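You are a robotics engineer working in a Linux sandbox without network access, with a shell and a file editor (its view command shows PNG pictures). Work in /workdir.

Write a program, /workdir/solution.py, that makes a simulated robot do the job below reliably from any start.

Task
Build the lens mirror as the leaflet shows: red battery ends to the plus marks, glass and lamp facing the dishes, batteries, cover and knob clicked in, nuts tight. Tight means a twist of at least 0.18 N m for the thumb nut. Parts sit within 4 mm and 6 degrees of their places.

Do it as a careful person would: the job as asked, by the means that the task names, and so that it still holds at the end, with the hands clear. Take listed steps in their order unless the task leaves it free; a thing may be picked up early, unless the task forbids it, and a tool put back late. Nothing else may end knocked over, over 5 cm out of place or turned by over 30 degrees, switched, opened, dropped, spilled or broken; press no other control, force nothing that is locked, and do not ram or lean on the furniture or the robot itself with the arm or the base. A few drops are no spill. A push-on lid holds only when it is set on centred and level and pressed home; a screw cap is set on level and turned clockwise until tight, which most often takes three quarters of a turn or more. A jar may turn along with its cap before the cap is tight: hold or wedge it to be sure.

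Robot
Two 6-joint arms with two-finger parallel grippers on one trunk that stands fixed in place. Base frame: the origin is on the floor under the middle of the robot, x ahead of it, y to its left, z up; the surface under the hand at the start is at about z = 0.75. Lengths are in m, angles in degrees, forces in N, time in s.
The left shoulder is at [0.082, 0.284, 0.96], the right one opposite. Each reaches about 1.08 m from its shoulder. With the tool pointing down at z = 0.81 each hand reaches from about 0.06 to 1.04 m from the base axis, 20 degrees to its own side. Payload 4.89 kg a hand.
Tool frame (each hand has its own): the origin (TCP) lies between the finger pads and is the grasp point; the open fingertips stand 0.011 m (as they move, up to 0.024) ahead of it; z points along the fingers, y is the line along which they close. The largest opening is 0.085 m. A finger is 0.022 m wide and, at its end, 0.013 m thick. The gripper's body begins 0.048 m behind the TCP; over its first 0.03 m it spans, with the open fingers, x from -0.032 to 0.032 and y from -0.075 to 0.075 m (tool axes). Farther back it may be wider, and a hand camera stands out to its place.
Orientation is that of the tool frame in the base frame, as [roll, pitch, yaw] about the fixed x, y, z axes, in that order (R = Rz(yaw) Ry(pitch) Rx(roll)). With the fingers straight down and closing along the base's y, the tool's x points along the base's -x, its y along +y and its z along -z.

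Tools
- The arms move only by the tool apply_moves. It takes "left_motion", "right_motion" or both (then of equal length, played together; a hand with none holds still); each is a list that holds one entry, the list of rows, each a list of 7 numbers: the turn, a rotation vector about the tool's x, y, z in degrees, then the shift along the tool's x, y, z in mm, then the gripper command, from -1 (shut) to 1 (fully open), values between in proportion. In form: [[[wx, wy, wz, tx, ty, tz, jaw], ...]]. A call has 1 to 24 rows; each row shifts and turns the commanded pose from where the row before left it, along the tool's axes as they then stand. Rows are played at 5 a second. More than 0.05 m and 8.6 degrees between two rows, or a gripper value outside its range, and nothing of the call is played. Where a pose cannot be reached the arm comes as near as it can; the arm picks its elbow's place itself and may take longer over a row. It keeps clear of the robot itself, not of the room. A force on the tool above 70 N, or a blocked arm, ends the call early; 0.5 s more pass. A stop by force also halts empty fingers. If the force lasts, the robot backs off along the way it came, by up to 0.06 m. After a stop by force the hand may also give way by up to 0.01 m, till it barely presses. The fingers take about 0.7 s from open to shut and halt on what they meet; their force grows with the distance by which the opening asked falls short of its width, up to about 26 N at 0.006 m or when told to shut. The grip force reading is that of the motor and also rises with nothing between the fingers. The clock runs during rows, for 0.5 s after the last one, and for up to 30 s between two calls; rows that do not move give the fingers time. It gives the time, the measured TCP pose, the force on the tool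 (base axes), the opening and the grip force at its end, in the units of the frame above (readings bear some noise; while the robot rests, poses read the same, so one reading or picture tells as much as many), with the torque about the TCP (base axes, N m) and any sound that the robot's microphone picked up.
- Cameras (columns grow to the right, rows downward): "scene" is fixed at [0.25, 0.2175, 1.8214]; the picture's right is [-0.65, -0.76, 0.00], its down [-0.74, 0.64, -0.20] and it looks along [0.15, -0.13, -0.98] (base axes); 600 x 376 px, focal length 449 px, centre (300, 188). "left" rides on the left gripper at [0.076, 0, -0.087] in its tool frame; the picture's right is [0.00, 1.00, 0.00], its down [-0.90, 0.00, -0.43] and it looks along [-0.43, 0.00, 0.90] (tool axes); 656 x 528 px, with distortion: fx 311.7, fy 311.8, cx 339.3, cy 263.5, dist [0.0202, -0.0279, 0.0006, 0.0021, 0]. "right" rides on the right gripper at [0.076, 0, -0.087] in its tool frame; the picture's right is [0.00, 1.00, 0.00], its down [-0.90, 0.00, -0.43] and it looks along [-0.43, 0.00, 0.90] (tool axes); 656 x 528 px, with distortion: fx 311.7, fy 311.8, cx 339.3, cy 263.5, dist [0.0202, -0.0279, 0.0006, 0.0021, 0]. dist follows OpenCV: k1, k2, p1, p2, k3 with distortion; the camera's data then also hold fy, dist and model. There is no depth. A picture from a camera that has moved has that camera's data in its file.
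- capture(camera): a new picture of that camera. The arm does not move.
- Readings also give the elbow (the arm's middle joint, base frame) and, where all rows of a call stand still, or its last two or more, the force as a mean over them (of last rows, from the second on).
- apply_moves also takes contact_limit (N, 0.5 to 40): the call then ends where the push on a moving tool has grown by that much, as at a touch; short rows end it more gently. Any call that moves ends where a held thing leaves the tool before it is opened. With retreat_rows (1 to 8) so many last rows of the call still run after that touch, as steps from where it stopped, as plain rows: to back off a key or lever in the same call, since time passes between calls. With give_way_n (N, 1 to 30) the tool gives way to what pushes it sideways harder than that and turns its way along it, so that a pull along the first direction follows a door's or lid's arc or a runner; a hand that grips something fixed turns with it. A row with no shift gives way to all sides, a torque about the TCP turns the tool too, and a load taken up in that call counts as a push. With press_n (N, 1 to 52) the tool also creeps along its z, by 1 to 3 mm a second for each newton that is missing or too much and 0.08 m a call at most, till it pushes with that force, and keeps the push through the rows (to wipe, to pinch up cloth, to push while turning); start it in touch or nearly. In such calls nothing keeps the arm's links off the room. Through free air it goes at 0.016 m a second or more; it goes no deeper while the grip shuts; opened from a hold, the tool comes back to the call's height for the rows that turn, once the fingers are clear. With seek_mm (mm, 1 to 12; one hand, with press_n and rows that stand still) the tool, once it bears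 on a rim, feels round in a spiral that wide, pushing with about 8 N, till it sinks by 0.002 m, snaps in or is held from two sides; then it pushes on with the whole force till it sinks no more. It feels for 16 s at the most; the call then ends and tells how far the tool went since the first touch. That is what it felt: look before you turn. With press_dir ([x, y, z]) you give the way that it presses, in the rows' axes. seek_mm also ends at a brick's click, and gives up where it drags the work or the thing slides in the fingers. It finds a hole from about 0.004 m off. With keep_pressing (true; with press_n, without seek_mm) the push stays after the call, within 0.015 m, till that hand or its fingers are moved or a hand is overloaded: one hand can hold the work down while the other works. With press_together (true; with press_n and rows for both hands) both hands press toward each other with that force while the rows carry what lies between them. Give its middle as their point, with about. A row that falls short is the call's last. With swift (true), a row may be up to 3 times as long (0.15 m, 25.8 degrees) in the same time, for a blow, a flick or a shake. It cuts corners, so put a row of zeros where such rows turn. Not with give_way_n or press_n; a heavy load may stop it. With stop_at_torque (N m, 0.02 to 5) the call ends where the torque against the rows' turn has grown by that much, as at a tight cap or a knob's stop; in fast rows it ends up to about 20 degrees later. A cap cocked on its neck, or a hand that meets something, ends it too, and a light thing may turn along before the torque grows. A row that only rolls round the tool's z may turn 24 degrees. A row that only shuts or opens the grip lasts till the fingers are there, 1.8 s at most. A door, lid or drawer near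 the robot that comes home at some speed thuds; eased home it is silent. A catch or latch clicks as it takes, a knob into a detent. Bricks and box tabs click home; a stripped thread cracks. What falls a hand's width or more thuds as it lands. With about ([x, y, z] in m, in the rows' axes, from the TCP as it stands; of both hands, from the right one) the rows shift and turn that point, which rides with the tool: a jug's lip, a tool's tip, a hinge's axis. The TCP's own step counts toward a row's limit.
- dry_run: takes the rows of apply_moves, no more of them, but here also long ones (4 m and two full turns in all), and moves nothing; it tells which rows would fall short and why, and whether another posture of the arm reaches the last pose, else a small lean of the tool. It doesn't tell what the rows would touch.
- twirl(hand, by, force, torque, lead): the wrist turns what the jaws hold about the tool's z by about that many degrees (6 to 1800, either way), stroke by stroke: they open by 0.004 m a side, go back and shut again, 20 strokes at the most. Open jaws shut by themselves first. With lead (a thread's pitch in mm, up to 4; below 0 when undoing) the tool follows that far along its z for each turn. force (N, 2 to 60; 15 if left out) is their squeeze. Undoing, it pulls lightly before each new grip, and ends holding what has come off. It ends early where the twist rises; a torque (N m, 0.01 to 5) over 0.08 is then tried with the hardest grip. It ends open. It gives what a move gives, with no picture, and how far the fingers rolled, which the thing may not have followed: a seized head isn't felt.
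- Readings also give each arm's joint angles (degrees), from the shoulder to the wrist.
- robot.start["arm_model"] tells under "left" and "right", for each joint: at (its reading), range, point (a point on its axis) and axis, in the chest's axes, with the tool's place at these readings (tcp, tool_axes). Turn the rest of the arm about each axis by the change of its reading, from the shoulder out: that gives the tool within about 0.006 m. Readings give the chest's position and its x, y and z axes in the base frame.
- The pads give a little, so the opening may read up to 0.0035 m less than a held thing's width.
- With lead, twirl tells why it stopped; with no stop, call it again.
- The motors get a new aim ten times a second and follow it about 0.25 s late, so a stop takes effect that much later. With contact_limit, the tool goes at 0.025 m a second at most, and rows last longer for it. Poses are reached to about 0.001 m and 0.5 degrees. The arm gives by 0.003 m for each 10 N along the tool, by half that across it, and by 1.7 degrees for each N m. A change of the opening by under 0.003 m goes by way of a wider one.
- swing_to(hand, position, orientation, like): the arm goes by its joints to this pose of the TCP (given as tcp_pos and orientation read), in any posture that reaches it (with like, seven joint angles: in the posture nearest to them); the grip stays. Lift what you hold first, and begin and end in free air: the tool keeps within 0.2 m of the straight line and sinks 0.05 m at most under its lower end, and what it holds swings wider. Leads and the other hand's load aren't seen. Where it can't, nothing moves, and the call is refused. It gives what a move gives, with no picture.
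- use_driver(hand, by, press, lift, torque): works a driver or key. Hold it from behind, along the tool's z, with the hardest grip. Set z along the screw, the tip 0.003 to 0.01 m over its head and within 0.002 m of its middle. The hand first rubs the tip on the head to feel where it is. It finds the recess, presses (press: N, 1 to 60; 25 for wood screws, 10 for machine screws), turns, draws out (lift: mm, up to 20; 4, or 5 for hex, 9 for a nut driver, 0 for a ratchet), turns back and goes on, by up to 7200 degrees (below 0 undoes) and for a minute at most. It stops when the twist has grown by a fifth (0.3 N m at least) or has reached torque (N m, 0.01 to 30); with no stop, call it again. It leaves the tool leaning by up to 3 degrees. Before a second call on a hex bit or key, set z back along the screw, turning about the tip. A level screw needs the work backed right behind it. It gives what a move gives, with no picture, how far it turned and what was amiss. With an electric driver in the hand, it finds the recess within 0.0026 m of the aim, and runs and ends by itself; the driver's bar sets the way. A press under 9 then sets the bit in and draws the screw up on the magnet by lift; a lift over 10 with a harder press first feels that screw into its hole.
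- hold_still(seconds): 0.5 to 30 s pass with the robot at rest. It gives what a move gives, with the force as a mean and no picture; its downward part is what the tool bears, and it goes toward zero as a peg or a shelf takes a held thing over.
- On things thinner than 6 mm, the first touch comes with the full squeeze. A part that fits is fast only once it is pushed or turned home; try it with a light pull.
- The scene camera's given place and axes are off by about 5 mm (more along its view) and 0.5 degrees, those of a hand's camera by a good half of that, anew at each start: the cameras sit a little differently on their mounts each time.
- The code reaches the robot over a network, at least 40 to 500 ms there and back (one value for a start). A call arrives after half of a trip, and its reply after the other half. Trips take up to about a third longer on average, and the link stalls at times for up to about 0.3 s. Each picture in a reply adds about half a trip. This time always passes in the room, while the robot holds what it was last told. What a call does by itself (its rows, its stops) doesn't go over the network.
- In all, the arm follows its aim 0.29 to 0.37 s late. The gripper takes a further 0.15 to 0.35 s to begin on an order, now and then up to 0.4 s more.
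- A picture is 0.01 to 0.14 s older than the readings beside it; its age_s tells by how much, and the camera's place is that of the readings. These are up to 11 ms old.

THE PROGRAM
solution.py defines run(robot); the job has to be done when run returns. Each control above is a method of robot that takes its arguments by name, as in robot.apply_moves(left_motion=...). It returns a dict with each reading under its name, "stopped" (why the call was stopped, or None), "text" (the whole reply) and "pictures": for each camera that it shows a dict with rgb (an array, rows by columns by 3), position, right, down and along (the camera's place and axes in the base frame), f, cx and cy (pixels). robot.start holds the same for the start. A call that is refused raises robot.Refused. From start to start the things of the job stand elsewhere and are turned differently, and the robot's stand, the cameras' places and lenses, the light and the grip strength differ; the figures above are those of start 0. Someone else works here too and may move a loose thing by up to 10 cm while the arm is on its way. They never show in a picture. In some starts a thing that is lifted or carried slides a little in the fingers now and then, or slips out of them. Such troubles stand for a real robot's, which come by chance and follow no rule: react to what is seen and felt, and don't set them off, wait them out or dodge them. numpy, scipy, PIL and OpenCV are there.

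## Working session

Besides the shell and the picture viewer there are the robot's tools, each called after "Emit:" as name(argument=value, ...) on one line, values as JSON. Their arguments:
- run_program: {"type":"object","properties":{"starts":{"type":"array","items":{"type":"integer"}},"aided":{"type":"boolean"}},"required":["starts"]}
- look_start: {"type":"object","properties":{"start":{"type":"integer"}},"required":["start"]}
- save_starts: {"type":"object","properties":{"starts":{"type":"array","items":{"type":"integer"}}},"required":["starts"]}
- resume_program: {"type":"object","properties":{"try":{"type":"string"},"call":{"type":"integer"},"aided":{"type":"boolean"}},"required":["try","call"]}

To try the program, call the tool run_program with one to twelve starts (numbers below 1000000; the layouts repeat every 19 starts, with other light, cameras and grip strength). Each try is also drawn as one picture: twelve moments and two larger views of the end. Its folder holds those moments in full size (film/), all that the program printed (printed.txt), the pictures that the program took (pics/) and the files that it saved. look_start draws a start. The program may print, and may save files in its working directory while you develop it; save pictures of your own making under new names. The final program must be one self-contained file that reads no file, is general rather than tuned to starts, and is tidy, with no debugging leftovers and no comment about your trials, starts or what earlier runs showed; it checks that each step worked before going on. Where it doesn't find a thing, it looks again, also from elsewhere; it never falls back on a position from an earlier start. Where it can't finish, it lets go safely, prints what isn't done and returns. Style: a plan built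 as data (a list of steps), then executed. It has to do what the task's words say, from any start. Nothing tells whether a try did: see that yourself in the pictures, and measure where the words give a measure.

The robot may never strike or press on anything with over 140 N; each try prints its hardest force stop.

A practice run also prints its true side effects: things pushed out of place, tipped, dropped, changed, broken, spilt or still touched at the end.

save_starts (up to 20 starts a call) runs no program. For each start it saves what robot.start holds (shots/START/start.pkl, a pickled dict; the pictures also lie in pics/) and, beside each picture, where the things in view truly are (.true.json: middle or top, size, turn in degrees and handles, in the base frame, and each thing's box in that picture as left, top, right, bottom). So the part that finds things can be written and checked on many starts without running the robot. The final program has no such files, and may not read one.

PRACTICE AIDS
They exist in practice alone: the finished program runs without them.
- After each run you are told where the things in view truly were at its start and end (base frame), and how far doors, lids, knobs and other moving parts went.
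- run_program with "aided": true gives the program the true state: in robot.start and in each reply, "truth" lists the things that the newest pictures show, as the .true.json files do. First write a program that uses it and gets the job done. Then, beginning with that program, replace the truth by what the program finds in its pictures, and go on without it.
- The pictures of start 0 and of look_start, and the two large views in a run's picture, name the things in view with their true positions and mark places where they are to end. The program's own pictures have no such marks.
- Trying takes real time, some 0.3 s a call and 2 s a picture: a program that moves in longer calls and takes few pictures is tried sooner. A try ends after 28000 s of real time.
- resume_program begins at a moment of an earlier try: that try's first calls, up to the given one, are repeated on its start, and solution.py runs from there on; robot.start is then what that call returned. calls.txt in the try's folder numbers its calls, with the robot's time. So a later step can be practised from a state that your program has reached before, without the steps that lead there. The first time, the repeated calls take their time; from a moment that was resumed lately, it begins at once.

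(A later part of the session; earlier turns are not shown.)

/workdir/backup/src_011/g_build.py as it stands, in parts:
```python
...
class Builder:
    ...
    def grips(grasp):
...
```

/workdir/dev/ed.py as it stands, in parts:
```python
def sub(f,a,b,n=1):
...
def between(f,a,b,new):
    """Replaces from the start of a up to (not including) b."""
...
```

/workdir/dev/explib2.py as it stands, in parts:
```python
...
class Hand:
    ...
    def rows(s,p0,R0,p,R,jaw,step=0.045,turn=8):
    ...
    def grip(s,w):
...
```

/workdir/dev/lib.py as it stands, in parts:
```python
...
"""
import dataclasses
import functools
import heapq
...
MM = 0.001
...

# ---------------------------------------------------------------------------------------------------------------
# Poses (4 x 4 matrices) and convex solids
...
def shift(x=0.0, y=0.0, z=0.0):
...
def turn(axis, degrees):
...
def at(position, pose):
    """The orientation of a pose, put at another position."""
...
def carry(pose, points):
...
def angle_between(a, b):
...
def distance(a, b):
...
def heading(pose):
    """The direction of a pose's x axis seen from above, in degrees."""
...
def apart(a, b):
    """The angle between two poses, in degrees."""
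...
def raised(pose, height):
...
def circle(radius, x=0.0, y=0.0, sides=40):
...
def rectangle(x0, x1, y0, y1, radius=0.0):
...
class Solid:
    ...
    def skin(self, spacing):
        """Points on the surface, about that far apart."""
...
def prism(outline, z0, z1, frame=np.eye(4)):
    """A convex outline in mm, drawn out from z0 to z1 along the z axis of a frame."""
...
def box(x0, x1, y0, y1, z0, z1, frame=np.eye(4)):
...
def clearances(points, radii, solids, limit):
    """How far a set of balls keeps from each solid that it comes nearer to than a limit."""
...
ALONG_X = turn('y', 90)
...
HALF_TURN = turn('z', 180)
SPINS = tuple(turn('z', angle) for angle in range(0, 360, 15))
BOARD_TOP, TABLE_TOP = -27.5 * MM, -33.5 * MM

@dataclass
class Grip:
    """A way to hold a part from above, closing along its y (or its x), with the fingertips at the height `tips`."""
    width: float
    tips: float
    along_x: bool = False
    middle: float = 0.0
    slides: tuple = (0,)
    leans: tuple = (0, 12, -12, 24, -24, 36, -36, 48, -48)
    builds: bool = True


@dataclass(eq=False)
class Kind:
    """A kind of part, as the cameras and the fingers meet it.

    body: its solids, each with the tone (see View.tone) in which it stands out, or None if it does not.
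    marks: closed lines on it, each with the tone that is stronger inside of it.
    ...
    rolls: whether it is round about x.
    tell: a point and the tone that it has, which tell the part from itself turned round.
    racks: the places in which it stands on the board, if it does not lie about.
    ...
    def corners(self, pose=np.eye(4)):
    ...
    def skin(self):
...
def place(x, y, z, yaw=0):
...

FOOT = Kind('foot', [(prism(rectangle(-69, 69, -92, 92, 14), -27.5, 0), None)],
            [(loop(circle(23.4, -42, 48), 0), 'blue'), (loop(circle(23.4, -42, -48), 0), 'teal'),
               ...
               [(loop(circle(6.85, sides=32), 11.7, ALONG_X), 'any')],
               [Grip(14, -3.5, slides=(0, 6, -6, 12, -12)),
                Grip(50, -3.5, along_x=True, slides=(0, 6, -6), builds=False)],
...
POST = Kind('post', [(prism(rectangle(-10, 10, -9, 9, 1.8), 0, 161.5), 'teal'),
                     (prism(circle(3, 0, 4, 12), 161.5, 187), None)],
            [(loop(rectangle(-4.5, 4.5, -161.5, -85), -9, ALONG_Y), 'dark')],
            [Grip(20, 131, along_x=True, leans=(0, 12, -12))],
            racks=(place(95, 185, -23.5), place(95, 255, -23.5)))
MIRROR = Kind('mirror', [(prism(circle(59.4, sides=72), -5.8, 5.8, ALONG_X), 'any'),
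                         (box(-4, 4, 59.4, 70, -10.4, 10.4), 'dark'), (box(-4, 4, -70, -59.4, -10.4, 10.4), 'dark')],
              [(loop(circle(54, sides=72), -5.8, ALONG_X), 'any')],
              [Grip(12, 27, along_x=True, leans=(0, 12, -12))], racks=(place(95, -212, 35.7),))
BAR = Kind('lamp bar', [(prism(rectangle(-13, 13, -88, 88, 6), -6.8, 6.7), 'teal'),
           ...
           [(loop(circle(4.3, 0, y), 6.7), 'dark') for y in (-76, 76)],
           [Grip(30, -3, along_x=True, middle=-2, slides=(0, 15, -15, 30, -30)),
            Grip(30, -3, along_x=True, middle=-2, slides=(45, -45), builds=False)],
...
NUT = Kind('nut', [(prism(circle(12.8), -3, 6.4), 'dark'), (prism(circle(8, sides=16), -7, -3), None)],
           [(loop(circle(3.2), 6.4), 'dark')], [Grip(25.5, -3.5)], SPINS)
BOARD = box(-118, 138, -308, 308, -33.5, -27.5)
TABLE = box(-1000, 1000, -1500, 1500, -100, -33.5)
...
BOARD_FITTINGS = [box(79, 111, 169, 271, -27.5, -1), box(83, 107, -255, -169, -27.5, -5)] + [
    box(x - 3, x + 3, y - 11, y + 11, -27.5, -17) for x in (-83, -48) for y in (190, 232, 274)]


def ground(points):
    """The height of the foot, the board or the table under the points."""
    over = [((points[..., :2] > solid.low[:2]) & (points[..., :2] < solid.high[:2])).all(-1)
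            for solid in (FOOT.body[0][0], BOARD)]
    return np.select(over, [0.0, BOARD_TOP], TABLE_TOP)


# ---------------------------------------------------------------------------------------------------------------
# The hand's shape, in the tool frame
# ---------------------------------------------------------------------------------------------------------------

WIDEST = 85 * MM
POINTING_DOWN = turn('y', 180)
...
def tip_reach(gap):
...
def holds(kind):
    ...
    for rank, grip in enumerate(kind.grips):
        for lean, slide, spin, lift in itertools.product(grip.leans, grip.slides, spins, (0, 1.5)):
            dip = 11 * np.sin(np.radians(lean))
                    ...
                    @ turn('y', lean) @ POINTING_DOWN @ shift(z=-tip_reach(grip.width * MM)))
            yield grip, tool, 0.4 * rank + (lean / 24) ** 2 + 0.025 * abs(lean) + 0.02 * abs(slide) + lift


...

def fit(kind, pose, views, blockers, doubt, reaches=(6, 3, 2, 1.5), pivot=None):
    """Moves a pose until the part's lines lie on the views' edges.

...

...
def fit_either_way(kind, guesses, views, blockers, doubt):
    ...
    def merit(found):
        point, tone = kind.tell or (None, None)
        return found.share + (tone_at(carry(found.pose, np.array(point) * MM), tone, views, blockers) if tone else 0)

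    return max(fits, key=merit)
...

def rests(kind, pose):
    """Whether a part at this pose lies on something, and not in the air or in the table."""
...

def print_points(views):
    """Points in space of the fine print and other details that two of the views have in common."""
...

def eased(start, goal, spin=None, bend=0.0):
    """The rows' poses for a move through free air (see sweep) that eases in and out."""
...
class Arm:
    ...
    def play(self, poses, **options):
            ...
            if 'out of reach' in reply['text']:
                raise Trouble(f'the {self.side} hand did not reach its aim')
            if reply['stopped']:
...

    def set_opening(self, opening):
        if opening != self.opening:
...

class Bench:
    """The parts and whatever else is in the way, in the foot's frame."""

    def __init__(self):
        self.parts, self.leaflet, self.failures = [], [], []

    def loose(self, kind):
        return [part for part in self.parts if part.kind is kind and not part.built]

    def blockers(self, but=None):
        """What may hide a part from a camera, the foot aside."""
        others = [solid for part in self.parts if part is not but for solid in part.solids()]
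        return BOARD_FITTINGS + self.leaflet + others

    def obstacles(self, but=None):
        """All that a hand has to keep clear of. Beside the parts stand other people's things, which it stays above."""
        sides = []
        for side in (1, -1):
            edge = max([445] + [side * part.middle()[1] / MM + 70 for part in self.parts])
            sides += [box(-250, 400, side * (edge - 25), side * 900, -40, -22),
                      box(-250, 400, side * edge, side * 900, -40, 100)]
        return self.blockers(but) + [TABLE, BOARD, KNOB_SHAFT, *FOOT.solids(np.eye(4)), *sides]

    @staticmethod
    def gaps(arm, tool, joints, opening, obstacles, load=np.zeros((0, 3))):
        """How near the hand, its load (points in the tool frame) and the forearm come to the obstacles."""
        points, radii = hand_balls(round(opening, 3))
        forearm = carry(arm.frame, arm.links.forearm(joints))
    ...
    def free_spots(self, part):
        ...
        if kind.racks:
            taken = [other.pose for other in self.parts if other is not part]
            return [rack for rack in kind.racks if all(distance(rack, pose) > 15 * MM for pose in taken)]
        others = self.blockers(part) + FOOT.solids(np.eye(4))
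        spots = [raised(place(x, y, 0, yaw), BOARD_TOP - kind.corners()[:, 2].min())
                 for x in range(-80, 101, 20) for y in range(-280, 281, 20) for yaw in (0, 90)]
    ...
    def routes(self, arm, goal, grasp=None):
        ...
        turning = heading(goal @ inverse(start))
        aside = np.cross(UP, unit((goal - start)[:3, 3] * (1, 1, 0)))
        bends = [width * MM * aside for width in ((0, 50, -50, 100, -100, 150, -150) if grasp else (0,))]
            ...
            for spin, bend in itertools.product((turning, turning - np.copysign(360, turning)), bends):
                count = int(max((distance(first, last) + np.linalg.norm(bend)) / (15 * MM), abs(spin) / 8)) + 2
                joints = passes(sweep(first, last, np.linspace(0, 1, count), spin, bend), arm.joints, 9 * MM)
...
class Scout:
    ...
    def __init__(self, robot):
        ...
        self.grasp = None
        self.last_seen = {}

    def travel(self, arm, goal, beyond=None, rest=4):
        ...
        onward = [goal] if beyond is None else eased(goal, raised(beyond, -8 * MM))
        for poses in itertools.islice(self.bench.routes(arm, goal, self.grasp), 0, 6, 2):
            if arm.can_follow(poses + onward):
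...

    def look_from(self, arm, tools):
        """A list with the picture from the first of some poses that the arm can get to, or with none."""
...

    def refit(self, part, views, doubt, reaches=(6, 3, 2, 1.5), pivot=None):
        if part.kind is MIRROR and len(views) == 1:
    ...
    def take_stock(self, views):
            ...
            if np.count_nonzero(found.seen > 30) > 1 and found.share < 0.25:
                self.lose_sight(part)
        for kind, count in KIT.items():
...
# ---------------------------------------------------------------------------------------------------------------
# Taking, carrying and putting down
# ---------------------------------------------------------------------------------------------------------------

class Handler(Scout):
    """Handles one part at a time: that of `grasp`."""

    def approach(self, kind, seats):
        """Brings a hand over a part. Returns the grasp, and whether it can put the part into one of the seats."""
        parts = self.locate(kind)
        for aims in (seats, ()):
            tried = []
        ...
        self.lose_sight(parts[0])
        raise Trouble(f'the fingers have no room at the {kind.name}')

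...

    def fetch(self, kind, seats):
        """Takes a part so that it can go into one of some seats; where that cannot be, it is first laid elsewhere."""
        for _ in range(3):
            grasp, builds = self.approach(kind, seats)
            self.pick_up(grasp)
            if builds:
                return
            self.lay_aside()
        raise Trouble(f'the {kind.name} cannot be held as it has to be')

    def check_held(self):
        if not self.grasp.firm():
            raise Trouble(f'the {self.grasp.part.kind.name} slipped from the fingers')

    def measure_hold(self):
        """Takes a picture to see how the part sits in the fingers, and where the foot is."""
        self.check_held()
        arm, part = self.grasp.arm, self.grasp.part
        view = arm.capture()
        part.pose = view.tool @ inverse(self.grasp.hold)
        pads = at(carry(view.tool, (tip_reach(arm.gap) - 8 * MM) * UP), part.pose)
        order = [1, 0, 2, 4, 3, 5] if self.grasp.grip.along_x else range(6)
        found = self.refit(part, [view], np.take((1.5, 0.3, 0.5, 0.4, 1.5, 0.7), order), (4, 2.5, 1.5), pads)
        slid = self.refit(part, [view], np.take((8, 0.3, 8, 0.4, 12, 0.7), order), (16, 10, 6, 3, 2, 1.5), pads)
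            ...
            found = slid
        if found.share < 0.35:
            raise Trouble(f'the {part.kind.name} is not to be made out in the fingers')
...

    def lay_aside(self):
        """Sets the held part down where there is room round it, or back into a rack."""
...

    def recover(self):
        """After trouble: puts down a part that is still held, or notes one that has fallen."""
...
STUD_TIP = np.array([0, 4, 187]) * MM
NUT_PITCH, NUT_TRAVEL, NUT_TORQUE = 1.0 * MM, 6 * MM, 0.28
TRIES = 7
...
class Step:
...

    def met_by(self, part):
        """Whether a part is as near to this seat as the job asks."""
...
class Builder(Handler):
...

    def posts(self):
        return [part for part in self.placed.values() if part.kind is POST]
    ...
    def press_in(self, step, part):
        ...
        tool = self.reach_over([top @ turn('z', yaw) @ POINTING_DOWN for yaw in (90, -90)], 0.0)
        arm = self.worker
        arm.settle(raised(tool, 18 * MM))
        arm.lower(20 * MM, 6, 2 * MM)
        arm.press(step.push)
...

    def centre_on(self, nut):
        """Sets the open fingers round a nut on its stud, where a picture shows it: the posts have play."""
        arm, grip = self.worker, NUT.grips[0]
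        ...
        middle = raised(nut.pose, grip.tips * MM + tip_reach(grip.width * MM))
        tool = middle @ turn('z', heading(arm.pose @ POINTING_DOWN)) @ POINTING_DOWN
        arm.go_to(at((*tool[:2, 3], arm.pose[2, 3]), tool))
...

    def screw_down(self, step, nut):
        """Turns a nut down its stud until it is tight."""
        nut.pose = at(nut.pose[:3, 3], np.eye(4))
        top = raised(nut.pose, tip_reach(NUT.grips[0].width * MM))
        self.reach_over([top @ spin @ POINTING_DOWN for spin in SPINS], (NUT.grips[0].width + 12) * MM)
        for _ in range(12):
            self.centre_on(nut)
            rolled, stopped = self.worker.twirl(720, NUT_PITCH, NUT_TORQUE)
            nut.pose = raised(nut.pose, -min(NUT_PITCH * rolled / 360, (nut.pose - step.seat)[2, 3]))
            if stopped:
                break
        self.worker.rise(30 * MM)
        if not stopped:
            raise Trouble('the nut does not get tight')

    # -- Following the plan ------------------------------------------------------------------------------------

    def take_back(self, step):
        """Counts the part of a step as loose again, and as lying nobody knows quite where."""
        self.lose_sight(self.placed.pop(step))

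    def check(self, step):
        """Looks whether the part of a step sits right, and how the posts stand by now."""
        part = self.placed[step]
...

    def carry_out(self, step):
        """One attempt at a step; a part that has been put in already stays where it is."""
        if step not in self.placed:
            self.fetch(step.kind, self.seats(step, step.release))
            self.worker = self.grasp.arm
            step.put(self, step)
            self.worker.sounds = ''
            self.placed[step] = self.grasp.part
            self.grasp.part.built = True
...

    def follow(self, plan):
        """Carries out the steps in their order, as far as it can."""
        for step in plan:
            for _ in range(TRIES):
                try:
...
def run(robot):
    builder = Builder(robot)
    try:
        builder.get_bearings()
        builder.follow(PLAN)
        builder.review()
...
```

View /workdir/tmp/a.png

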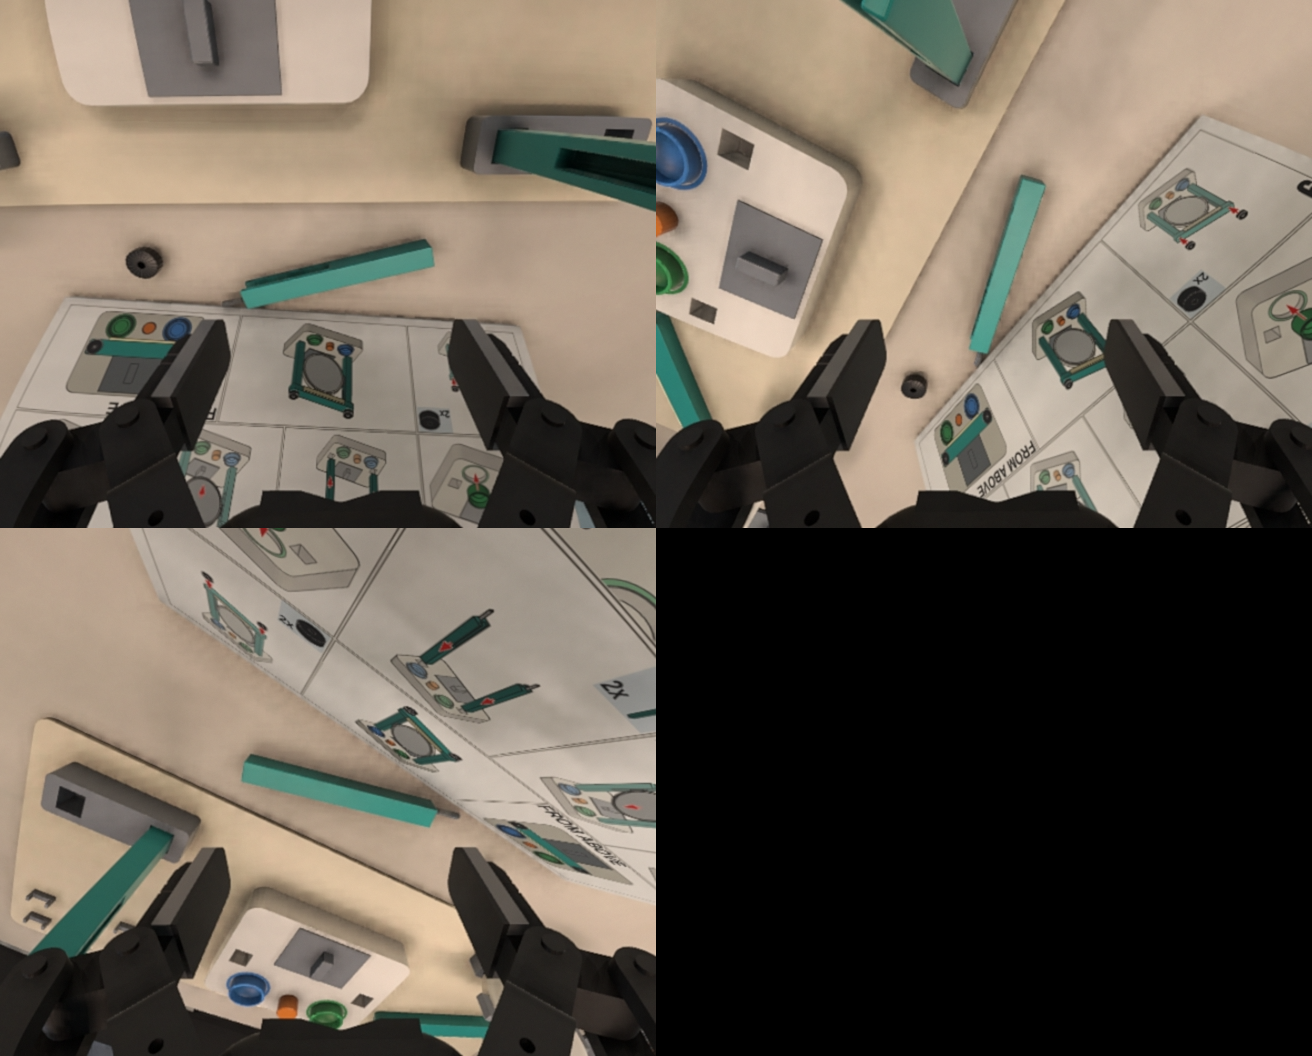

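```bash
cd /workdir/dev && python t_slides.py 012; for s in 1 2 3 4 5 6 9 10 12 13 14 18; do echo -n "$s: "; grep -c LIFTED ../runs/012_start$s/trace.txt; done | tr '\n' ' '; grep -h "TROUBLE" ../runs/012_*/trace.txt | cut -c1-130
```

```text
012_start1 10 ['5:knob slid [3, 0, 1] 8deg']
012_start12 15 ['2:battery DROP', '4:battery slid [0, 1, 2] 4deg']
012_start18 15 ['11:mirror slid [0, 0, 12] 0deg', '12:mirror slid [0, 4, 5] 0deg', '15:nut slid [2, 0, -1] 6deg']
012_start3 9 ['1:battery DROP', '8:post DROP']
012_start4 16 ['1:battery DROP', '3:battery DROP', '14:lamp bar slid [0, 0, 4] 0deg', '15:nut slid [2, 0, 0] 4deg']
012_start6 13 ['5:knob slid [2, 0, 1] 8deg']
1: 10 2: 13 3: 9 4: 16 5: 13 6: 13 9: 15 10: 14 12: 15 13: 13 14: 14 18: 15 [118 237] TROUBLE <run_path>.Trouble: the fingers met something on their way to the battery
[518 984] TROUBLE <run_path>.Trouble: the fingers have no room at the lamp bar
[527 1018] TROUBLE <run_path>.Trouble: the fingers have no room at the lamp bar
[537 1050] TROUBLE <run_path>.Trouble: the fingers have no room at the lamp bar
[547 1086] TROUBLE <run_path>.Trouble: the fingers have no room at the lamp bar
[557 1124] TROUBLE <run_path>.Trouble: the fingers have no room at the lamp bar
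[567 1162] TROUBLE <run_path>.Trouble: the fingers have no room at the lamp bar
[577 1197] TROUBLE <run_path>.Trouble: the fingers have no room at the lamp bar
[125 221] TROUBLE <run_path>.Trouble: the left hand was stopped on its way (stopped in row 16 (left hand): the held thing left the
[70 133] TROUBLE <run_path>.Trouble: the battery is no longer where it was
[251 462] TROUBLE <run_path>.Trouble: the cover is no longer where it was
[494 930] TROUBLE <run_path>.Trouble: the mirror does not sit right
[234 429] TROUBLE <run_path>.Trouble: the cover is no longer where it was
[128 275] TROUBLE <run_path>.Trouble: the battery did not come up with the fingers
[411 866] TROUBLE <run_path>.Trouble: the left hand was stopped on its way (stopped in row 14 (left hand): the held thing left the
[471 983] TROUBLE <run_path>.Trouble: the post is no longer where it was
[589 1200] TROUBLE <run_path>.Trouble: the left hand did not reach its aim
[696 1393] TROUBLE <run_path>.Trouble: the left hand did not reach its aim
[896 1722] TROUBLE <run_path>.Trouble: the right hand did not reach its aim
[898 1724] TROUBLE <run_path>.Trouble: the right hand did not reach its aim
[1115 2076] TROUBLE <run_path>.Missing: no post is to be seen
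[83 156] TROUBLE <run_path>.Trouble: the left hand was stopped on its way (stopped in row 8 (left hand): the held thing left the t
[156 298] TROUBLE <run_path>.Trouble: the left hand was stopped on its way (stopped in row 10 (left hand): the held thing left the
[118 213] TROUBLE <run_path>.Trouble: the battery is no longer where it was
```

```bash
cd /workdir && awk '/STEP mirror/{c++} c==1' runs/012_start18/trace.txt | grep -v "pic v" | cut -c1-235 | tail -32; grep -n "pic v\|STEP" runs/012_start2/trace.txt | sed -n 20,40p | cut -c1-60 | tr '\n' ';'; grep -B2 "did not reach" runs/012_start3/trace.txt | grep apply | cut -c1-330
```

```text
[470 876]    . r apply 3  [94.7, -212.6, 87.3] [-179.9, 0.3, -90.5] f [-0.3, 0.0, -0.1] tz -0.02 gap 0.0241 
[471 877]    . r apply 3  [95.1, -212.2, 87.2] [-179.5, 0.0, -90.1] f [0.2, -0.6, 0.4] tz 0.0 gap 0.0241 
[472 879]    . r apply 3  [95.1, -212.2, 87.2] [-179.5, 0.0, -90.1] f [0.6, -0.2, 1.0] tz -0.01 gap 0.0241 
[473 880]    . r apply 1  [94.6, -211.5, 87.2] [180.0, 0.0, -90.2] f [-0.8, 0.0, -0.3] tz -0.01 gap 0.0122 
[474 882]    . r apply 7 {'contact_limit': 12} [94.8, -211.6, 117.5] [-180.0, -0.1, -90.1] f [0.6, 0.0, -1.1] tz 0.02 gap 0.0122 
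[474 882]  LIFTED mirror
[476 896]    . r apply 21  [-4.1, -0.0, 222.9] [-179.7, 0.3, -90.2] f [-0.4, 0.9, -1.1] tz -0.01 top 132 gap 0.0122 
[477 896]   FIT mirror ['v069'] 0.3 [140] [48] 0.34 [-3.4,-0.8,172.2] [0.3,-0.3,0.1] moved [0.0,-1.3,-0.1] [-0.0,0.1,0.3] est-true [1.0, -0.4, 18.7] tilt 0 yaw -90.0
[477 896]   FIT mirror ['v069'] 0.3 [141] [101] 0.72 [-3.5,0.9,160.3] [0.4,-0.6,-0.6] moved [-0.0,0.4,-11.9] [0.0,-0.1,-0.4] est-true [0.9, 1.3, 6.8] tilt 0 yaw -90.0
[477 896]   HOLD [0.2,-0.4,63.0] [179.9,0.0,-89.6] frame [473.4,-120.5,783.5] [-0.0,0.0,0.0]
[478 898]    . r apply 3  [-3.6, 0.1, 219.0] [179.8, -0.2, -89.4] f [0.4, -0.1, -1.4] tz 0.01 gap 0.0122 
[479 898]   FIT mirror ['v070'] 0.3 [140] [104] 0.74 [-3.7,0.5,155.9] [-0.1,-0.1,0.3] moved [0.0,-0.1,-0.1] [-0.0,0.0,0.0] est-true [0.7, 0.9, 6.4] tilt 0 yaw -89.0
[479 898]   FIT mirror ['v070'] 0.3 [137] [109] 0.8 [-3.7,-0.3,152.8] [-0.1,-0.2,0.3] moved [-0.0,-0.9,-3.2] [0.0,-0.1,0.1] est-true [0.7, 0.1, 3.3] tilt 0 yaw -89.0
[479 898]   HOLD [0.2,-0.3,63.1] [179.9,0.0,-89.6] frame [473.4,-120.5,783.5] [-0.0,0.0,0.0]
[480 900]    . r apply 3  [-3.7, 0.2, 219.5] [179.8, -0.2, -89.3] f [-0.3, -0.3, -1.7] tz -0.03 gap 0.0122 
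[481 903]    . r apply 11 {'contact_limit': 2.5} [-3.3, -0.0, 210.8] [179.8, -0.2, -89.4] f [-0.4, 0.0, -1.1] tz 0.02 gap 0.0122 
[481 903]   height 72.37
[482 909]    . r apply 24 {'contact_limit': 4} [-3.6, 0.4, 164.5] [179.8, -0.2, -89.4] f [-0.2, 0.4, -1.7] tz -0.02 gap 0.0122 
[483 912]    . r apply 15 {'contact_limit': 4} [-3.9, 0.5, 144.9] [179.9, 0.0, -89.4] f [-0.4, -0.1, 1.0] tz 0.01 gap 0.0122 ['stopped in row 13 (right hand): TOUCH']
[483 912]   height 6.47
[484 914]    . r apply 6 {'press_n': 5} [-3.6, 0.6, 144.9] [179.9, 0.0, -89.4] f [0.1, 0.7, 3.0] tz -0.05 gap 0.0122 
[484 914]   height 6.47
[485 916]    . r apply 3  [-4.2, 0.5, 144.9] [-179.9, 0.0, -89.4] f [1.0, -0.2, 4.1] tz -0.02 gap 0.0122 
[486 918]    . r apply 1  [-4.1, 0.5, 144.9] [179.9, 0.0, -89.4] f [-0.3, 0.6, 0.2] tz 0.04 gap 0.017 
[487 921]    . r apply 9 {'contact_limit': 12} [-5.1, -0.9, 179.1] [-180.0, 0.0, -89.4] f [-0.1, -0.3, 0.3] tz -0.02 gap 0.017 
[489 923]    . r apply 6  [-3.0, -71.3, 295.9] [-180.0, 0.1, -89.9] f [-0.1, -0.4, 0.5] tz -0.01 gap 0.017 
[490 925]    . r apply 1  [-3.2, -71.1, 295.8] [180.0, 0.0, -90.3] f [-0.4, 0.7, -0.7] tz 0.0 gap 0.085 
[493 930]    . r apply 18  [68.0, 1.5, 297.4] [-179.9, 0.1, 0.2] f [-0.1, 0.4, 0.6] tz -0.01 gap 0.085 
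[494 930]   FIT mirror ['v071', 'v072'] 2 [79, 122] [62, 66] 0.64 [-2.3,2.0,82.6] [-0.1,-0.7,1.4] moved [1.9,1.2,0.8] [-0.1,-0.5,1.2] est-true [2.1, 2.4, 7.1] tilt 0 yaw -89.0
[494 930]   FIT post ['v071', 'v072'] 0.3 [56, 74] [37, 55] 0.71 [-3.9,-71.8,-20.5] [-0.2,-0.2,-179.3] moved [0.0,0.0,0.4] [0.2,0.2,0.3] est-true [0.9, 0.3, -0.5] tilt 0 yaw 91.0
[494 930]   FIT post ['v071', 'v072'] 0.3 [69, 71] [61, 52] 0.81 [-4.5,71.2,-20.0] [-0.1,0.5,0.6] moved [0.0,0.0,0.3] [0.3,0.4,0.6] est-true [0.7, -0.1, -0.0] tilt 0 yaw -90.0
[494 930] TROUBLE <run_path>.Trouble: the mirror does not sit right
49:[74 111]    pic v020 right drift 0.71;67:[74 111] STEP middle battery;72:[80 154]    pic v021 left drift 0.32;87:[94 176]    pic v022 left drift 0.19;95:[99 183]    pic v023 left drift 0.35;118:[121 221]    pic v024 left drift 0.24;120:[124 226]    pic v025 left drift 0.28;122:[124 226] STEP left battery;135:[138 257]    pic v026 right drift 0.29;150:[152 280]    pic v027 right drift 0.41;158:[157 286]    pic v028 right drift 0.61;180:[178 322]    pic v029 right drift 0.2;182:[181 327]    pic v030 right drift 0.3;184:[181 327] STEP right battery;190:[188 344]    pic v031 left drift 0.19;205:[202 366]    pic v032 left drift 0.25;213:[207 373]    pic v033 left drift 0.23;232:[225 405]    pic v034 left drift 0.46;234:[228 410]    pic v035 left drift 0.42;236:[228 410] STEP battery cover;242:[234 429]    pic v036 left drift 0.32;[589 1200]    . l apply 24  [-120.2, 300.2, 135.2] [-179.9, -0.1, -89.9] f [-0.1, 0.2, 0.2] tz -0.01 gap 0.0848 ["left hand out of reach, approached as far as the arm can: row 20 (row 20: the arm would meet the robot's body; short by 0.007 m and 0.0 degrees)"]
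[696 1393]    . l apply 18  [-114.0, 307.8, 127.2] [-180.0, 0.0, -76.7] f [0.0, 0.1, 0.2] tz 0.0 gap 0.0848 ["left hand out of reach, approached as far as the arm can: row 12 (row 12: the arm would meet the robot's body; short by 0.004 m and 6.0 degrees)"]
[896 1722]    . r apply 18  [-154.3, -319.1, 132.0] [180.0, -0.3, 149.6] f [-0.3, 0.4, -0.2] tz 0.02 gap 0.0848 ["right hand out of reach, approached as far as the arm can: row 14 (row 14: the arm would meet the robot's body; short by 0.003 m and 0.0 degrees)"]
[898 1724]    . r apply 11  [-153.3, -321.1, 132.8] [-180.0, -0.2, 150.1] f [0.6, 1.0, -0.3] tz 0.02 gap 0.0848 ["right hand out of reach, approached as far as the arm can: row 1 (row 1: the arm would meet the robot's body; short by 0.011 m and 1.0 degrees)"]
```

```bash
cd /workdir/dev && cat > e1.py <<'E'
from ed import *
sub('a_geometry.py','import dataclasses\n','import contextlib\n')
# ---- parts
f='b1_parts.py'
between(f,'@dataclass\nclass Grip','@dataclass(eq=False)\nclass Kind','''@dataclass
class Grip:
    """A way to hold a part from above, closing along its y (or its x), with the fingertips at the height `tips`.

    The hand may slide across the line of closing, lean about it (degrees) and stay a little higher.
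    """
    width: float
    tips: float
    along_x: bool = False
    middle: float = 0.0
    slides: tuple = (0,)
    leans: tuple = (0, 12, -12, 24, -24, 36, -36, 48, -48)
    lifts: tuple = (0, 1.5, 3)
    builds: bool = True


''')
sub(f,'tell: a point and the tone that it has, which tell the part from itself turned round.','tell: a tone, and points of which one has it; they tell the part from itself turned round.')
sub(f,"FOOT = Kind('foot', [(prism(rectangle(-69, 69, -92, 92, 14), -27.5, 0), None)],",
"""FOOT_SOLIDS = [prism(rectangle(-69, 8, -92, 92, 14), -27.5, 0), box(62, 69, -60, 60, -27.5, 0),
               prism(rectangle(-69, 69, 37, 92, 14), -27.5, 0), prism(rectangle(-69, 69, -92, -37, 14), -27.5, 0),
               box(8, 62, -37, 37, -27.5, -12)]
FOOT = Kind('foot', [(prism(rectangle(-69, 69, -92, 92, 14), -27.5, 0), None)],""")
between(f,"               [Grip(14, -3.5, slides","COVER =","""               [Grip(14, -3.5, slides=(0, 6, -6, 12, -12), lifts=(0, 1.5)),
                Grip(14, -3.5, slides=(18, -18, 24, -24), lifts=(0, 1.5), builds=False),
                Grip(50, -3.5, along_x=True, slides=(0, 6, -6), builds=False)],
               rolls=True, tell=('red', (18, 0, 0)))
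""")
sub(f,"[Grip(20, 131, along_x=True, leans=(0, 12, -12))]","[Grip(20, 125, along_x=True, leans=(0, 12, -12))]")
sub(f,"MIRROR = Kind(","""FALLEN_POST = Kind('post', [(prism(rectangle(-9.5, 9.5, -9.5, 9.5, 1.8), -80.7, 80.7, ALONG_X), 'teal'),
                            (prism(circle(7, sides=8), 80.7, 106.2, ALONG_X), None)], [],
                   [Grip(19, -8, slides=(10, -5, 25), leans=(48, 36, 60)),
                    Grip(19, -7, slides=(0, 20, -20, 40, -40), builds=False)],
                   tell=('dark', (95, 4, 0), (95, -4, 0), (95, 0, 4), (95, 0, -4)))
STOOD_UP = place(0, 0, 80.7) @ turn('y', -90)
MIRROR = Kind(""")
sub(f,"Grip(12, 27, along_x","Grip(12, 21, along_x")
between(f,"           [Grip(30, -3, along_x=True, middle=-2, slides=(0","NUT =","""           [Grip(30, -4.5, along_x=True, middle=-2, slides=(0, 15, -15, 30, -30), lifts=(0, 1.5, 3, 4.5, 6)),
            Grip(30, -3, along_x=True, middle=-2, slides=(45, -45, 60, -60), builds=False)],
           tell=('warm', (-15, 0, 2)))
""")
sub(f,"for x in (-83, -48) for y in (190, 232, 274)]","for x in (-89, -53) for y in (187, 231, 275)]")
between(f,"def ground(points)",None,'''def ground(points):
    """The height of the foot, the board or the table under the points."""
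    solids = FOOT_SOLIDS + [BOARD]
    over = [((points[..., :2] > solid.low[:2]) & (points[..., :2] < solid.high[:2])).all(-1) for solid in solids]
    return np.select(over, [solid.high[2] for solid in solids], TABLE_TOP)


def counts_as(kind):
    return POST if kind is FALLEN_POST else kind


''')
f='b2_hand.py'
between(f,"        for lean, slide, spin, lift in","            yield grip","""        for lean, slide, spin, lift in itertools.product(grip.leans, grip.slides, spins, grip.lifts):
            dip = 11 * np.sin(np.radians(lean))
            tips = place(slide - dip, 0, grip.tips + lift + abs(dip)) @ turn('y', lean) @ POINTING_DOWN
            tool = place(grip.middle, 0, 0, 90 * grip.along_x) @ spin @ tips @ shift(z=-tip_reach(grip.width * MM))
""")
# ---- search
f='d_search.py'
sub(f,"""        point, tone = kind.tell or (None, None)
        return found.share + (tone_at(carry(found.pose, np.array(point) * MM), tone, views, blockers) if tone else 0)
""","""        points = [carry(found.pose, np.array(point) * MM) for point in kind.tell[1:]]
        return found.share + max((tone_at(point, kind.tell[0], views, blockers) for point in points), default=0)
""")
between(f,"def rests(","def print_points",'''def rests(kind, pose, solids):
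    """Whether a part at this pose lies on the ground or on one of some solids, and not in the air or in the table."""
    points = carry(pose, kind.skin)
    heights = points[:, 2] - ground(points)
    touches = heights.min() < 5 * MM or len(clearances(points, np.zeros(len(points)), solids, 3 * MM))
    return touches and np.percentile(heights, 20) > -6 * MM


def likely_spots(kind, views, blockers, count):
    """The places on the ground where something has the shape and the tone of a kind of part."""
    solid, tone = kind.body[0]
    height = (solid.low[2] + solid.high[2]) / 2 - kind.corners()[:, 2].min()
    picture = overhead(views, blockers, ground(GRID) + height)
    yaws = [0] if kind.twins is SPINS else range(0, 180, 6)
    return likely_places(View.tone(picture, tone), footprint(solid.corners), yaws, count)


def find_parts(kind, views, blockers, count, places):
    """The fits of up to `count` parts of a kind: in some places (racks and seats), or wherever they lie."""
    guesses = [([pose], (4, 4, 3, 3, 3, 3)) for pose in places]
    if not kind.racks:
        spots = likely_spots(kind, views, blockers, count + 8)
        guesses += [(ways_to_lie(kind, spot), (5, 5, 4, 15, 15, 8)) for spot in spots]
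    fits = []
    for index, (poses, doubt) in enumerate(guesses):
        others = blockers + FOOT_SOLIDS + [solid for found in fits for solid in kind.solids(found.pose)]
        found = fit_either_way(kind, poses, views, others, doubt)
        if (found and found.share > GOOD_SHARE and np.count_nonzero(found.matched > 10) > 1
                and all(distance(found.pose, other.pose) > 10 * MM for other in fits)
                and (index < len(places) or rests(kind, found.pose, others))):
            fits.append(found)
    return sorted(fits, key=lambda found: -found.score)[:count]


''')
# ---- arm
f='e_arm.py'
sub(f,'''def eased(''','''class OutOfReach(Trouble):
    """An arm could not follow its rows."""


def eased(''')
sub(f,"raise Trouble(f'the {self.side} hand did not reach its aim')","raise OutOfReach(f'the {self.side} hand did not reach its aim')")
sub(f,'''    def set_opening(''','''    def wring(self, degrees, torque):
        """Turns the hand clockwise, a little at a time, until it feels a twist. Returns the greatest twist it felt."""
        readings, most = [0.0, 0.0], 0.0
        for pose in [self.pose @ turn('z', angle) for angle in range(3, degrees + 1, 3)]:
            self.glide([pose], rest=2)
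            readings.append(self.torque[2])
            most = max(most, np.mean(readings[-3:]))
            if most >= torque:
                break
        return most

    def set_opening(''')
# ---- bench
f='f_bench.py'
between(f,'class Bench:','    def blockers','''class Bench:
    """The parts and whatever else is in the way, in the foot's frame.

    astray: for each kind of which a part has been lost from sight, where it was last.
    seats: for the kind that is being built in, the seats that are still empty.
    failures: the hands and poses with which a part could not be taken.
    """

    def __init__(self):
        self.parts, self.leaflet, self.failures = [], [], []
        self.astray, self.seats = {}, {}

    def loose(self, kind):
        return [part for part in self.parts if counts_as(part.kind) is kind and not part.built]

    def lose(self, part):
        self.parts.remove(part)
        self.astray[counts_as(part.kind)] = part.middle()

    def places(self, kind, but=None):
        """The empty racks of a kind, and the empty seats near which such a part has gone astray."""
        seats = [seat for seat in self.seats.get(kind, ())
                 if kind in self.astray and np.linalg.norm((seat[:3, 3] - self.astray[kind])[:2]) < 60 * MM]
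        taken = [part.pose for part in self.parts if part.kind is kind and part is not but]
        return [pose for pose in (*kind.racks, *seats) if all(distance(pose, other) > 10 * MM for other in taken)]

''')
sub(f,'''        """All that a hand has to keep clear of. Beside the parts stand other people's things, which it stays above."""
        sides = []
''','''        """All that a hand has to keep clear of, with the places where a part that is astray may stand.

        Beside the parts stand other people's things, which it stays above.
        """
        maybe = [solid for kind in self.astray for pose in self.places(kind) for solid in kind.solids(pose)]
        sides = []
''')
sub(f,"[TABLE, BOARD, KNOB_SHAFT, *FOOT.solids(np.eye(4)), *sides]","FOOT_SOLIDS + [TABLE, BOARD, KNOB_SHAFT] + maybe + sides")
sub(f,'''            taken = [other.pose for other in self.parts if other is not part]
            return [rack for rack in kind.racks if all(distance(rack, pose) > 15 * MM for pose in taken)]
        others = self.blockers(part) + FOOT.solids(np.eye(4))
''','''            return self.places(kind, but=part)
        others = self.blockers(part) + FOOT_SOLIDS
''')
sub(f,"count = int(max((distance(first, last) + np.linalg.norm(bend)) / (15 * MM), abs(spin) / 8)) + 2","count = int(max((distance(first, last) + np.linalg.norm(bend)) / (15 * MM), (abs(spin) + tilt) / 8)) + 2")
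sub(f,"        aside = np.cross(","        tilt = apart(turn('z', turning) @ start, goal)\n        aside = np.cross(")
# ---- build
f='g_build.py'
sub(f,"        self.last_seen = {}\n","")
between(f,"        for poses in itertools.islice(self.bench.routes(arm, goal, self.grasp), 0, 6, 2):","    def look_from",'''        with contextlib.suppress(OutOfReach):
            for poses in itertools.islice(self.bench.routes(arm, goal, self.grasp), 0, 6, 2):
                if arm.can_follow(poses + onward):
                    arm.glide(poses, rest)
                    return True
        return False

    def park(self, arm):
        for _ in range(4):
            with contextlib.suppress(OutOfReach):
                for poses in self.bench.routes(arm, arm.home):
                    if arm.can_follow(poses + [arm.home]):
                        return arm.glide(poses)
            arm.rise(30 * MM)
        raise Trouble(f'the {arm.side} hand has no clear way back')

''')
between(f,"    def refit(","# ----------------------------------------------------------------------------------------"+"-"*23+"\n# Taking",'''    def refit(self, part, views, doubt, reaches=(6, 3, 2, 1.5), pivot=None, drop=0):
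        """Fits a part anew, beginning from its pose or some mm under it."""
        if part.kind is MIRROR and len(views) == 1:
            # A hand over the mirror sees it edge on, and so does not see how it is turned about its own axis.
            doubt = (*doubt[:3], 0, *doubt[4:])
        blockers = self.bench.blockers(part) + FOOT_SOLIDS
        return fit(part.kind, raised(part.pose, -drop * MM), views, blockers, doubt, reaches, pivot)

    def take_stock(self, views):
        """Strikes out the loose parts that some pictures show to be gone, and searches them for missing ones."""
        bench = self.bench
        for part in [part for part in bench.parts if not part.built]:
            found = self.refit(part, views, (2, 2, 1, 2, 2, 2), (4, 2.5, 1.5))
            if np.count_nonzero(found.seen > 30) > 1 and found.share < 0.25:
                bench.lose(part)
        for kind in (*KIT, FALLEN_POST):
            missing = KIT[counts_as(kind)] - sum(counts_as(part.kind) is counts_as(kind) for part in bench.parts)
            if missing and views:
                for found in find_parts(kind, views, bench.blockers(), missing, bench.places(kind)):
                    bench.parts.append(Part(kind, found.pose))
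                    bench.astray.pop(counts_as(kind), None)

    def searches(self, kind):
        """Sets of new pictures in which a part may show: where one last was, from high up, and spot by spot."""
        if kind in self.bench.astray:
            yield self.look_about(self.bench.astray[kind])
        yield [view for arm in self.arms for view in self.look_round(arm, SURVEY_LOOKS)]
        yield from map(self.look_about, SEARCH_SPOTS)

    def locate(self, kind):
        """The loose parts of a kind. They are looked for if one has gone astray, or if none is known."""
        if kind in self.bench.astray or not self.bench.loose(kind):
            for views in self.searches(kind):
                self.take_stock(views)
                if kind not in self.bench.astray and self.bench.loose(kind):
                    break
        self.bench.astray.pop(kind, None)
        if not self.bench.loose(kind):
            raise Missing(f'no {kind.name} is to be seen')
        return self.bench.loose(kind)

    def look_closely(self, arm, parts, count):
        points = np.vstack([carry(part.pose, part.kind.skin[::9]) for part in parts])
        views = self.look_at(sorted(self.arms, key=lambda other: other is not arm), points, parts, count)
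        if not views:
            raise Trouble('the hands have no room to look')
        return views

    def inspect(self, arm, parts):
        """Looks at parts from two sides and fits them anew. Returns those that are not to be made out."""
        views, unclear = self.look_closely(arm, parts, 2), []
        for part in parts:
            doubt = (0.3, 0.3, 2, 2, 2, 2) if part.kind is POST else (2, 2, 2, 2, 2, 2)
            found = likeliest([self.refit(part, views, doubt, drop=drop) for drop in (0, 6, -6)], 0.1)
            if found.share > 0.4:
                part.pose = found.pose
            else:
                unclear.append(part)
        return unclear


''')
sub('c_vision.py','def fit(kind, pose','''def likeliest(fits, margin):
    """The first of some fits, unless another is better by a margin (a share of the points in view)."""
    best = max(fits, key=lambda found: found.score)
    return best if best.score > fits[0].score + margin * fits[0].seen.sum() else fits[0]


def fit(kind, pose''')
sub(f,"self.lose_sight(","self.bench.lose(",0)
sub(f,'''    def approach(self, kind, seats):
        """Brings a hand over a part. Returns the grasp, and whether it can put the part into one of the seats."""
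        parts = self.locate(kind)
''','''    def approach(self, parts, seats):
        """Brings a hand over one of some parts. Returns the grasp, and whether it can put it into one of the seats."""
''')
sub(f,"no room at the {kind.name}')","no room at the {parts[0].kind.name}')")
between(f,"    def fetch(","    def check_held",'''    def fetch(self, kind, seats):
        """Takes a part so that it can go into one of some seats; where that cannot be, it is first laid elsewhere.

        A post that has fallen over is stood up first, and a part that has fallen on the foot is taken before others.
        """
        for _ in range(5):
            parts = self.locate(kind)
            fallen = [part for part in parts if part.kind is FALLEN_POST]
            on_foot = [part for part in parts if (ground(part.kind.corners(part.pose)) > BOARD_TOP).any()]
            aims = self.stands(range(0, 360, 90)) if fallen else seats
            grasp, suits = self.approach(fallen or on_foot or parts, aims)
            self.pick_up(grasp)
            if not suits:
                self.lay_aside()
            elif fallen:
                self.stand_up()
            else:
                return
        raise Trouble(f'the {kind.name} cannot be held as it has to be')

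''')
between(f,"        found = self.refit(part, [view], np.take((1.5","        if found.share < 0.35",'''        still = self.refit(part, [view], np.take((1.5, 0.3, 0.5, 0.4, 1.5, 0.7), order), (4, 2.5, 1.5), pads)
        slid = [self.refit(part, [view], np.take((8, 0.3, 6, 0.4, 12, 0.7), order), (12, 8, 5, 3, 2, 1.5), pads, drop)
                for drop in (0, 6, 12, 18, 24) if part.pose[2, 3] - drop * MM + part.kind.corners()[:, 2].max() > pads[2, 3] - 10 * MM]
        found = likeliest([still] + slid, 0.25)
''')
between(f,"    def lay_aside(","    def recover(",'''    def put_down(self, spots, depth):
        """Lets the held part down, from a height, in the best of some spots. Returns the part."""
        arm = self.grasp.arm
        spot = self.hold_over(spots, depth)
        arm.lower(depth + 3 * MM, 3, 2 * MM)
        if depth > RACK_DEPTH and self.height_over(spot) > 5 * MM:
            arm.press(8, seek_mm=4)
            if self.height_over(spot) > 5 * MM:
                arm.rise(depth - self.height_over(spot))
                raise Trouble(f'the {self.grasp.part.kind.name} does not go into its rack')
        return self.let_go()

    def lay_aside(self):
        """Sets the held part down where there is room round it, or back into a rack."""
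        arm, part = self.grasp.arm, self.grasp.part
        ways = SPINS[::3] if part.kind.twins is SPINS else (np.eye(4), HALF_TURN)
        depth = RACK_DEPTH + 5 * MM if part.kind.racks else 10 * MM
        self.put_down([spot @ way for spot in self.bench.free_spots(part) for way in ways], depth)
        if self.inspect(arm, [part]):
            self.bench.lose(part)

    def stands(self, rolls):
        """The poses of a fallen post that stands in an empty rack again, turned about its length by some angles."""
        return [rack @ turn('z', roll) @ STOOD_UP for rack in self.bench.places(POST) for roll in rolls]

    def stand_up(self):
        """Stands a fallen post in a rack. The fingers tell which of its sides they hold, pictures where its groove is."""
        arm = self.grasp.arm
        part = self.put_down(self.stands((90, 270) if arm.gap > 18.9 * MM else (0, 180)), RACK_DEPTH + 5 * MM)
        views = self.look_closely(arm, [part], 3)
        self.bench.lose(part)
        self.take_stock(views)

''')
sub(f,"class Handler(Scout):","RACK_DEPTH = 23 * MM\n\n\nclass Handler(Scout):")
sub(f,"NUT_PITCH, NUT_TRAVEL, NUT_TORQUE = 1.0 * MM, 6 * MM, 0.28","NUT_PITCH, NUT_TORQUE, LEAST_NUT_TORQUE, LAST_STROKE = 1.0 * MM, 0.3, 0.22, 60")
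between(f,"    def met_by(","    def posts(",'''    def met_by(self, part, lift=0.0, leeway=1.0):
        """Whether a part is as near to this seat, or to a height (mm) over it, as the job asks, times a leeway."""
        kind = self.kind
        axes = [2] if kind.twins is SPINS else [0] if kind.rolls else [0, 2]
        angle = min(max(angle_between(part.pose[:3, axis], (self.seat @ twin)[:3, axis]) for axis in axes)
                    for twin in kind.twins)
        miss = np.linalg.norm(part.middle() - Part(kind, raised(self.seat, lift * MM)).middle())
        return part.kind is kind and miss < 4 * MM * leeway and angle < 6 * leeway

    def begun_by(self, part):
        """Whether a part that nobody has put there lies in this seat, and at most has to be made fast."""
        return self.met_by(part, 3, 1.5) if self.fasten else self.met_by(part) and not self.clicks


class Builder(Handler):
    """Carries out the steps of a plan. `placed` holds the part that has been put in for each of them so far."""

    def __init__(self, robot, plan):
        super().__init__(robot)
        self.plan, self.placed, self.done = plan, {}, []
        self.worker = self.arms[0]

''')
sub(f,"        arm = self.worker\n        arm.settle(raised(tool, 18 * MM))","        arm = self.worker\n        arm.sounds = ''\n        arm.settle(raised(tool, 18 * MM))")
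sub(f,"    def centre_on(self, nut):\n        \"\"\"Sets the open fingers round a nut on its stud, where a picture shows it: the posts have play.\"\"\"",
"    def centre_on(self, nut, back=0):\n        \"\"\"Sets the open fingers round a nut, turned back by an angle, where a picture shows it: the posts have play.\"\"\"")
sub(f,"heading(arm.pose @ POINTING_DOWN)) @ POINTING_DOWN","heading(arm.pose @ POINTING_DOWN) + back) @ POINTING_DOWN")
between(f,"    def screw_down(","    # -- Following",'''    def screw_down(self, step, nut):
        """Turns a nut down its stud, and then on with the hardest grip until it is felt to be tight."""
        nut.pose = at(nut.pose[:3, 3], np.eye(4))
        top, opening = raised(nut.pose, tip_reach(NUT.grips[0].width * MM)), (NUT.grips[0].width + 12) * MM
        self.reach_over([top @ spin @ POINTING_DOWN for spin in SPINS], opening)
        arm, twist = self.worker, 0.0
        for _ in range(12):
            self.centre_on(nut)
            rolled, stopped = arm.twirl(720, NUT_PITCH, NUT_TORQUE)
            nut.pose = raised(nut.pose, -min(NUT_PITCH * rolled / 360, (nut.pose - step.seat)[2, 3]))
            if stopped:
                arm.set_opening(opening)
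                cramped = arm.joints_for(arm.pose @ turn('z', LAST_STROKE), arm.joints) is None
                self.centre_on(nut, LAST_STROKE * cramped)
                arm.set_opening(0.0)
                twist = arm.wring(LAST_STROKE, NUT_TORQUE)
                arm.set_opening(opening)
                break
        arm.rise(30 * MM)
        if twist < LEAST_NUT_TORQUE:
            raise Trouble('the nut does not get tight')

''')
between(f,"    def carry_out(","            self.fetch(",'''    def find_for(self, kind):
        """Finds the loose parts of a kind. One that has slipped into an empty seat counts as put there."""
        steps = [step for step in self.plan if step.kind is kind and step not in self.placed]
        self.bench.seats = {kind: [self.seats(step, 3 if step.fasten else 0)[0] for step in steps]}
        for part, step in itertools.product(self.locate(kind), steps):
            if step.begun_by(part):
                self.placed[step], part.built = part, True

    def carry_out(self, step):
        """One attempt at a step; a part that is in its seat already stays there."""
        if step not in self.placed:
            self.find_for(step.kind)
        if step not in self.placed:
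''')
sub(f,"            self.worker.sounds = ''\n","")
sub(f,"    def follow(self, plan):","    def follow_plan(self):")
sub(f,"        for step in plan:\n","        for step in self.plan:\n")
sub(f,"Builder(robot)","Builder(robot, PLAN)")
sub(f,"builder.follow(PLAN)","builder.follow_plan()")
E
python e1.py && python build.py && grep -n "dataclasses\.\|lose_sight\|last_seen\|FOOT.solids\|NUT_TRAVEL" lib.py; python -c "import lib"; python -m pyflakes lib.py 2>&1 | head
```

```text
python3.13: No module named pyflakes
```

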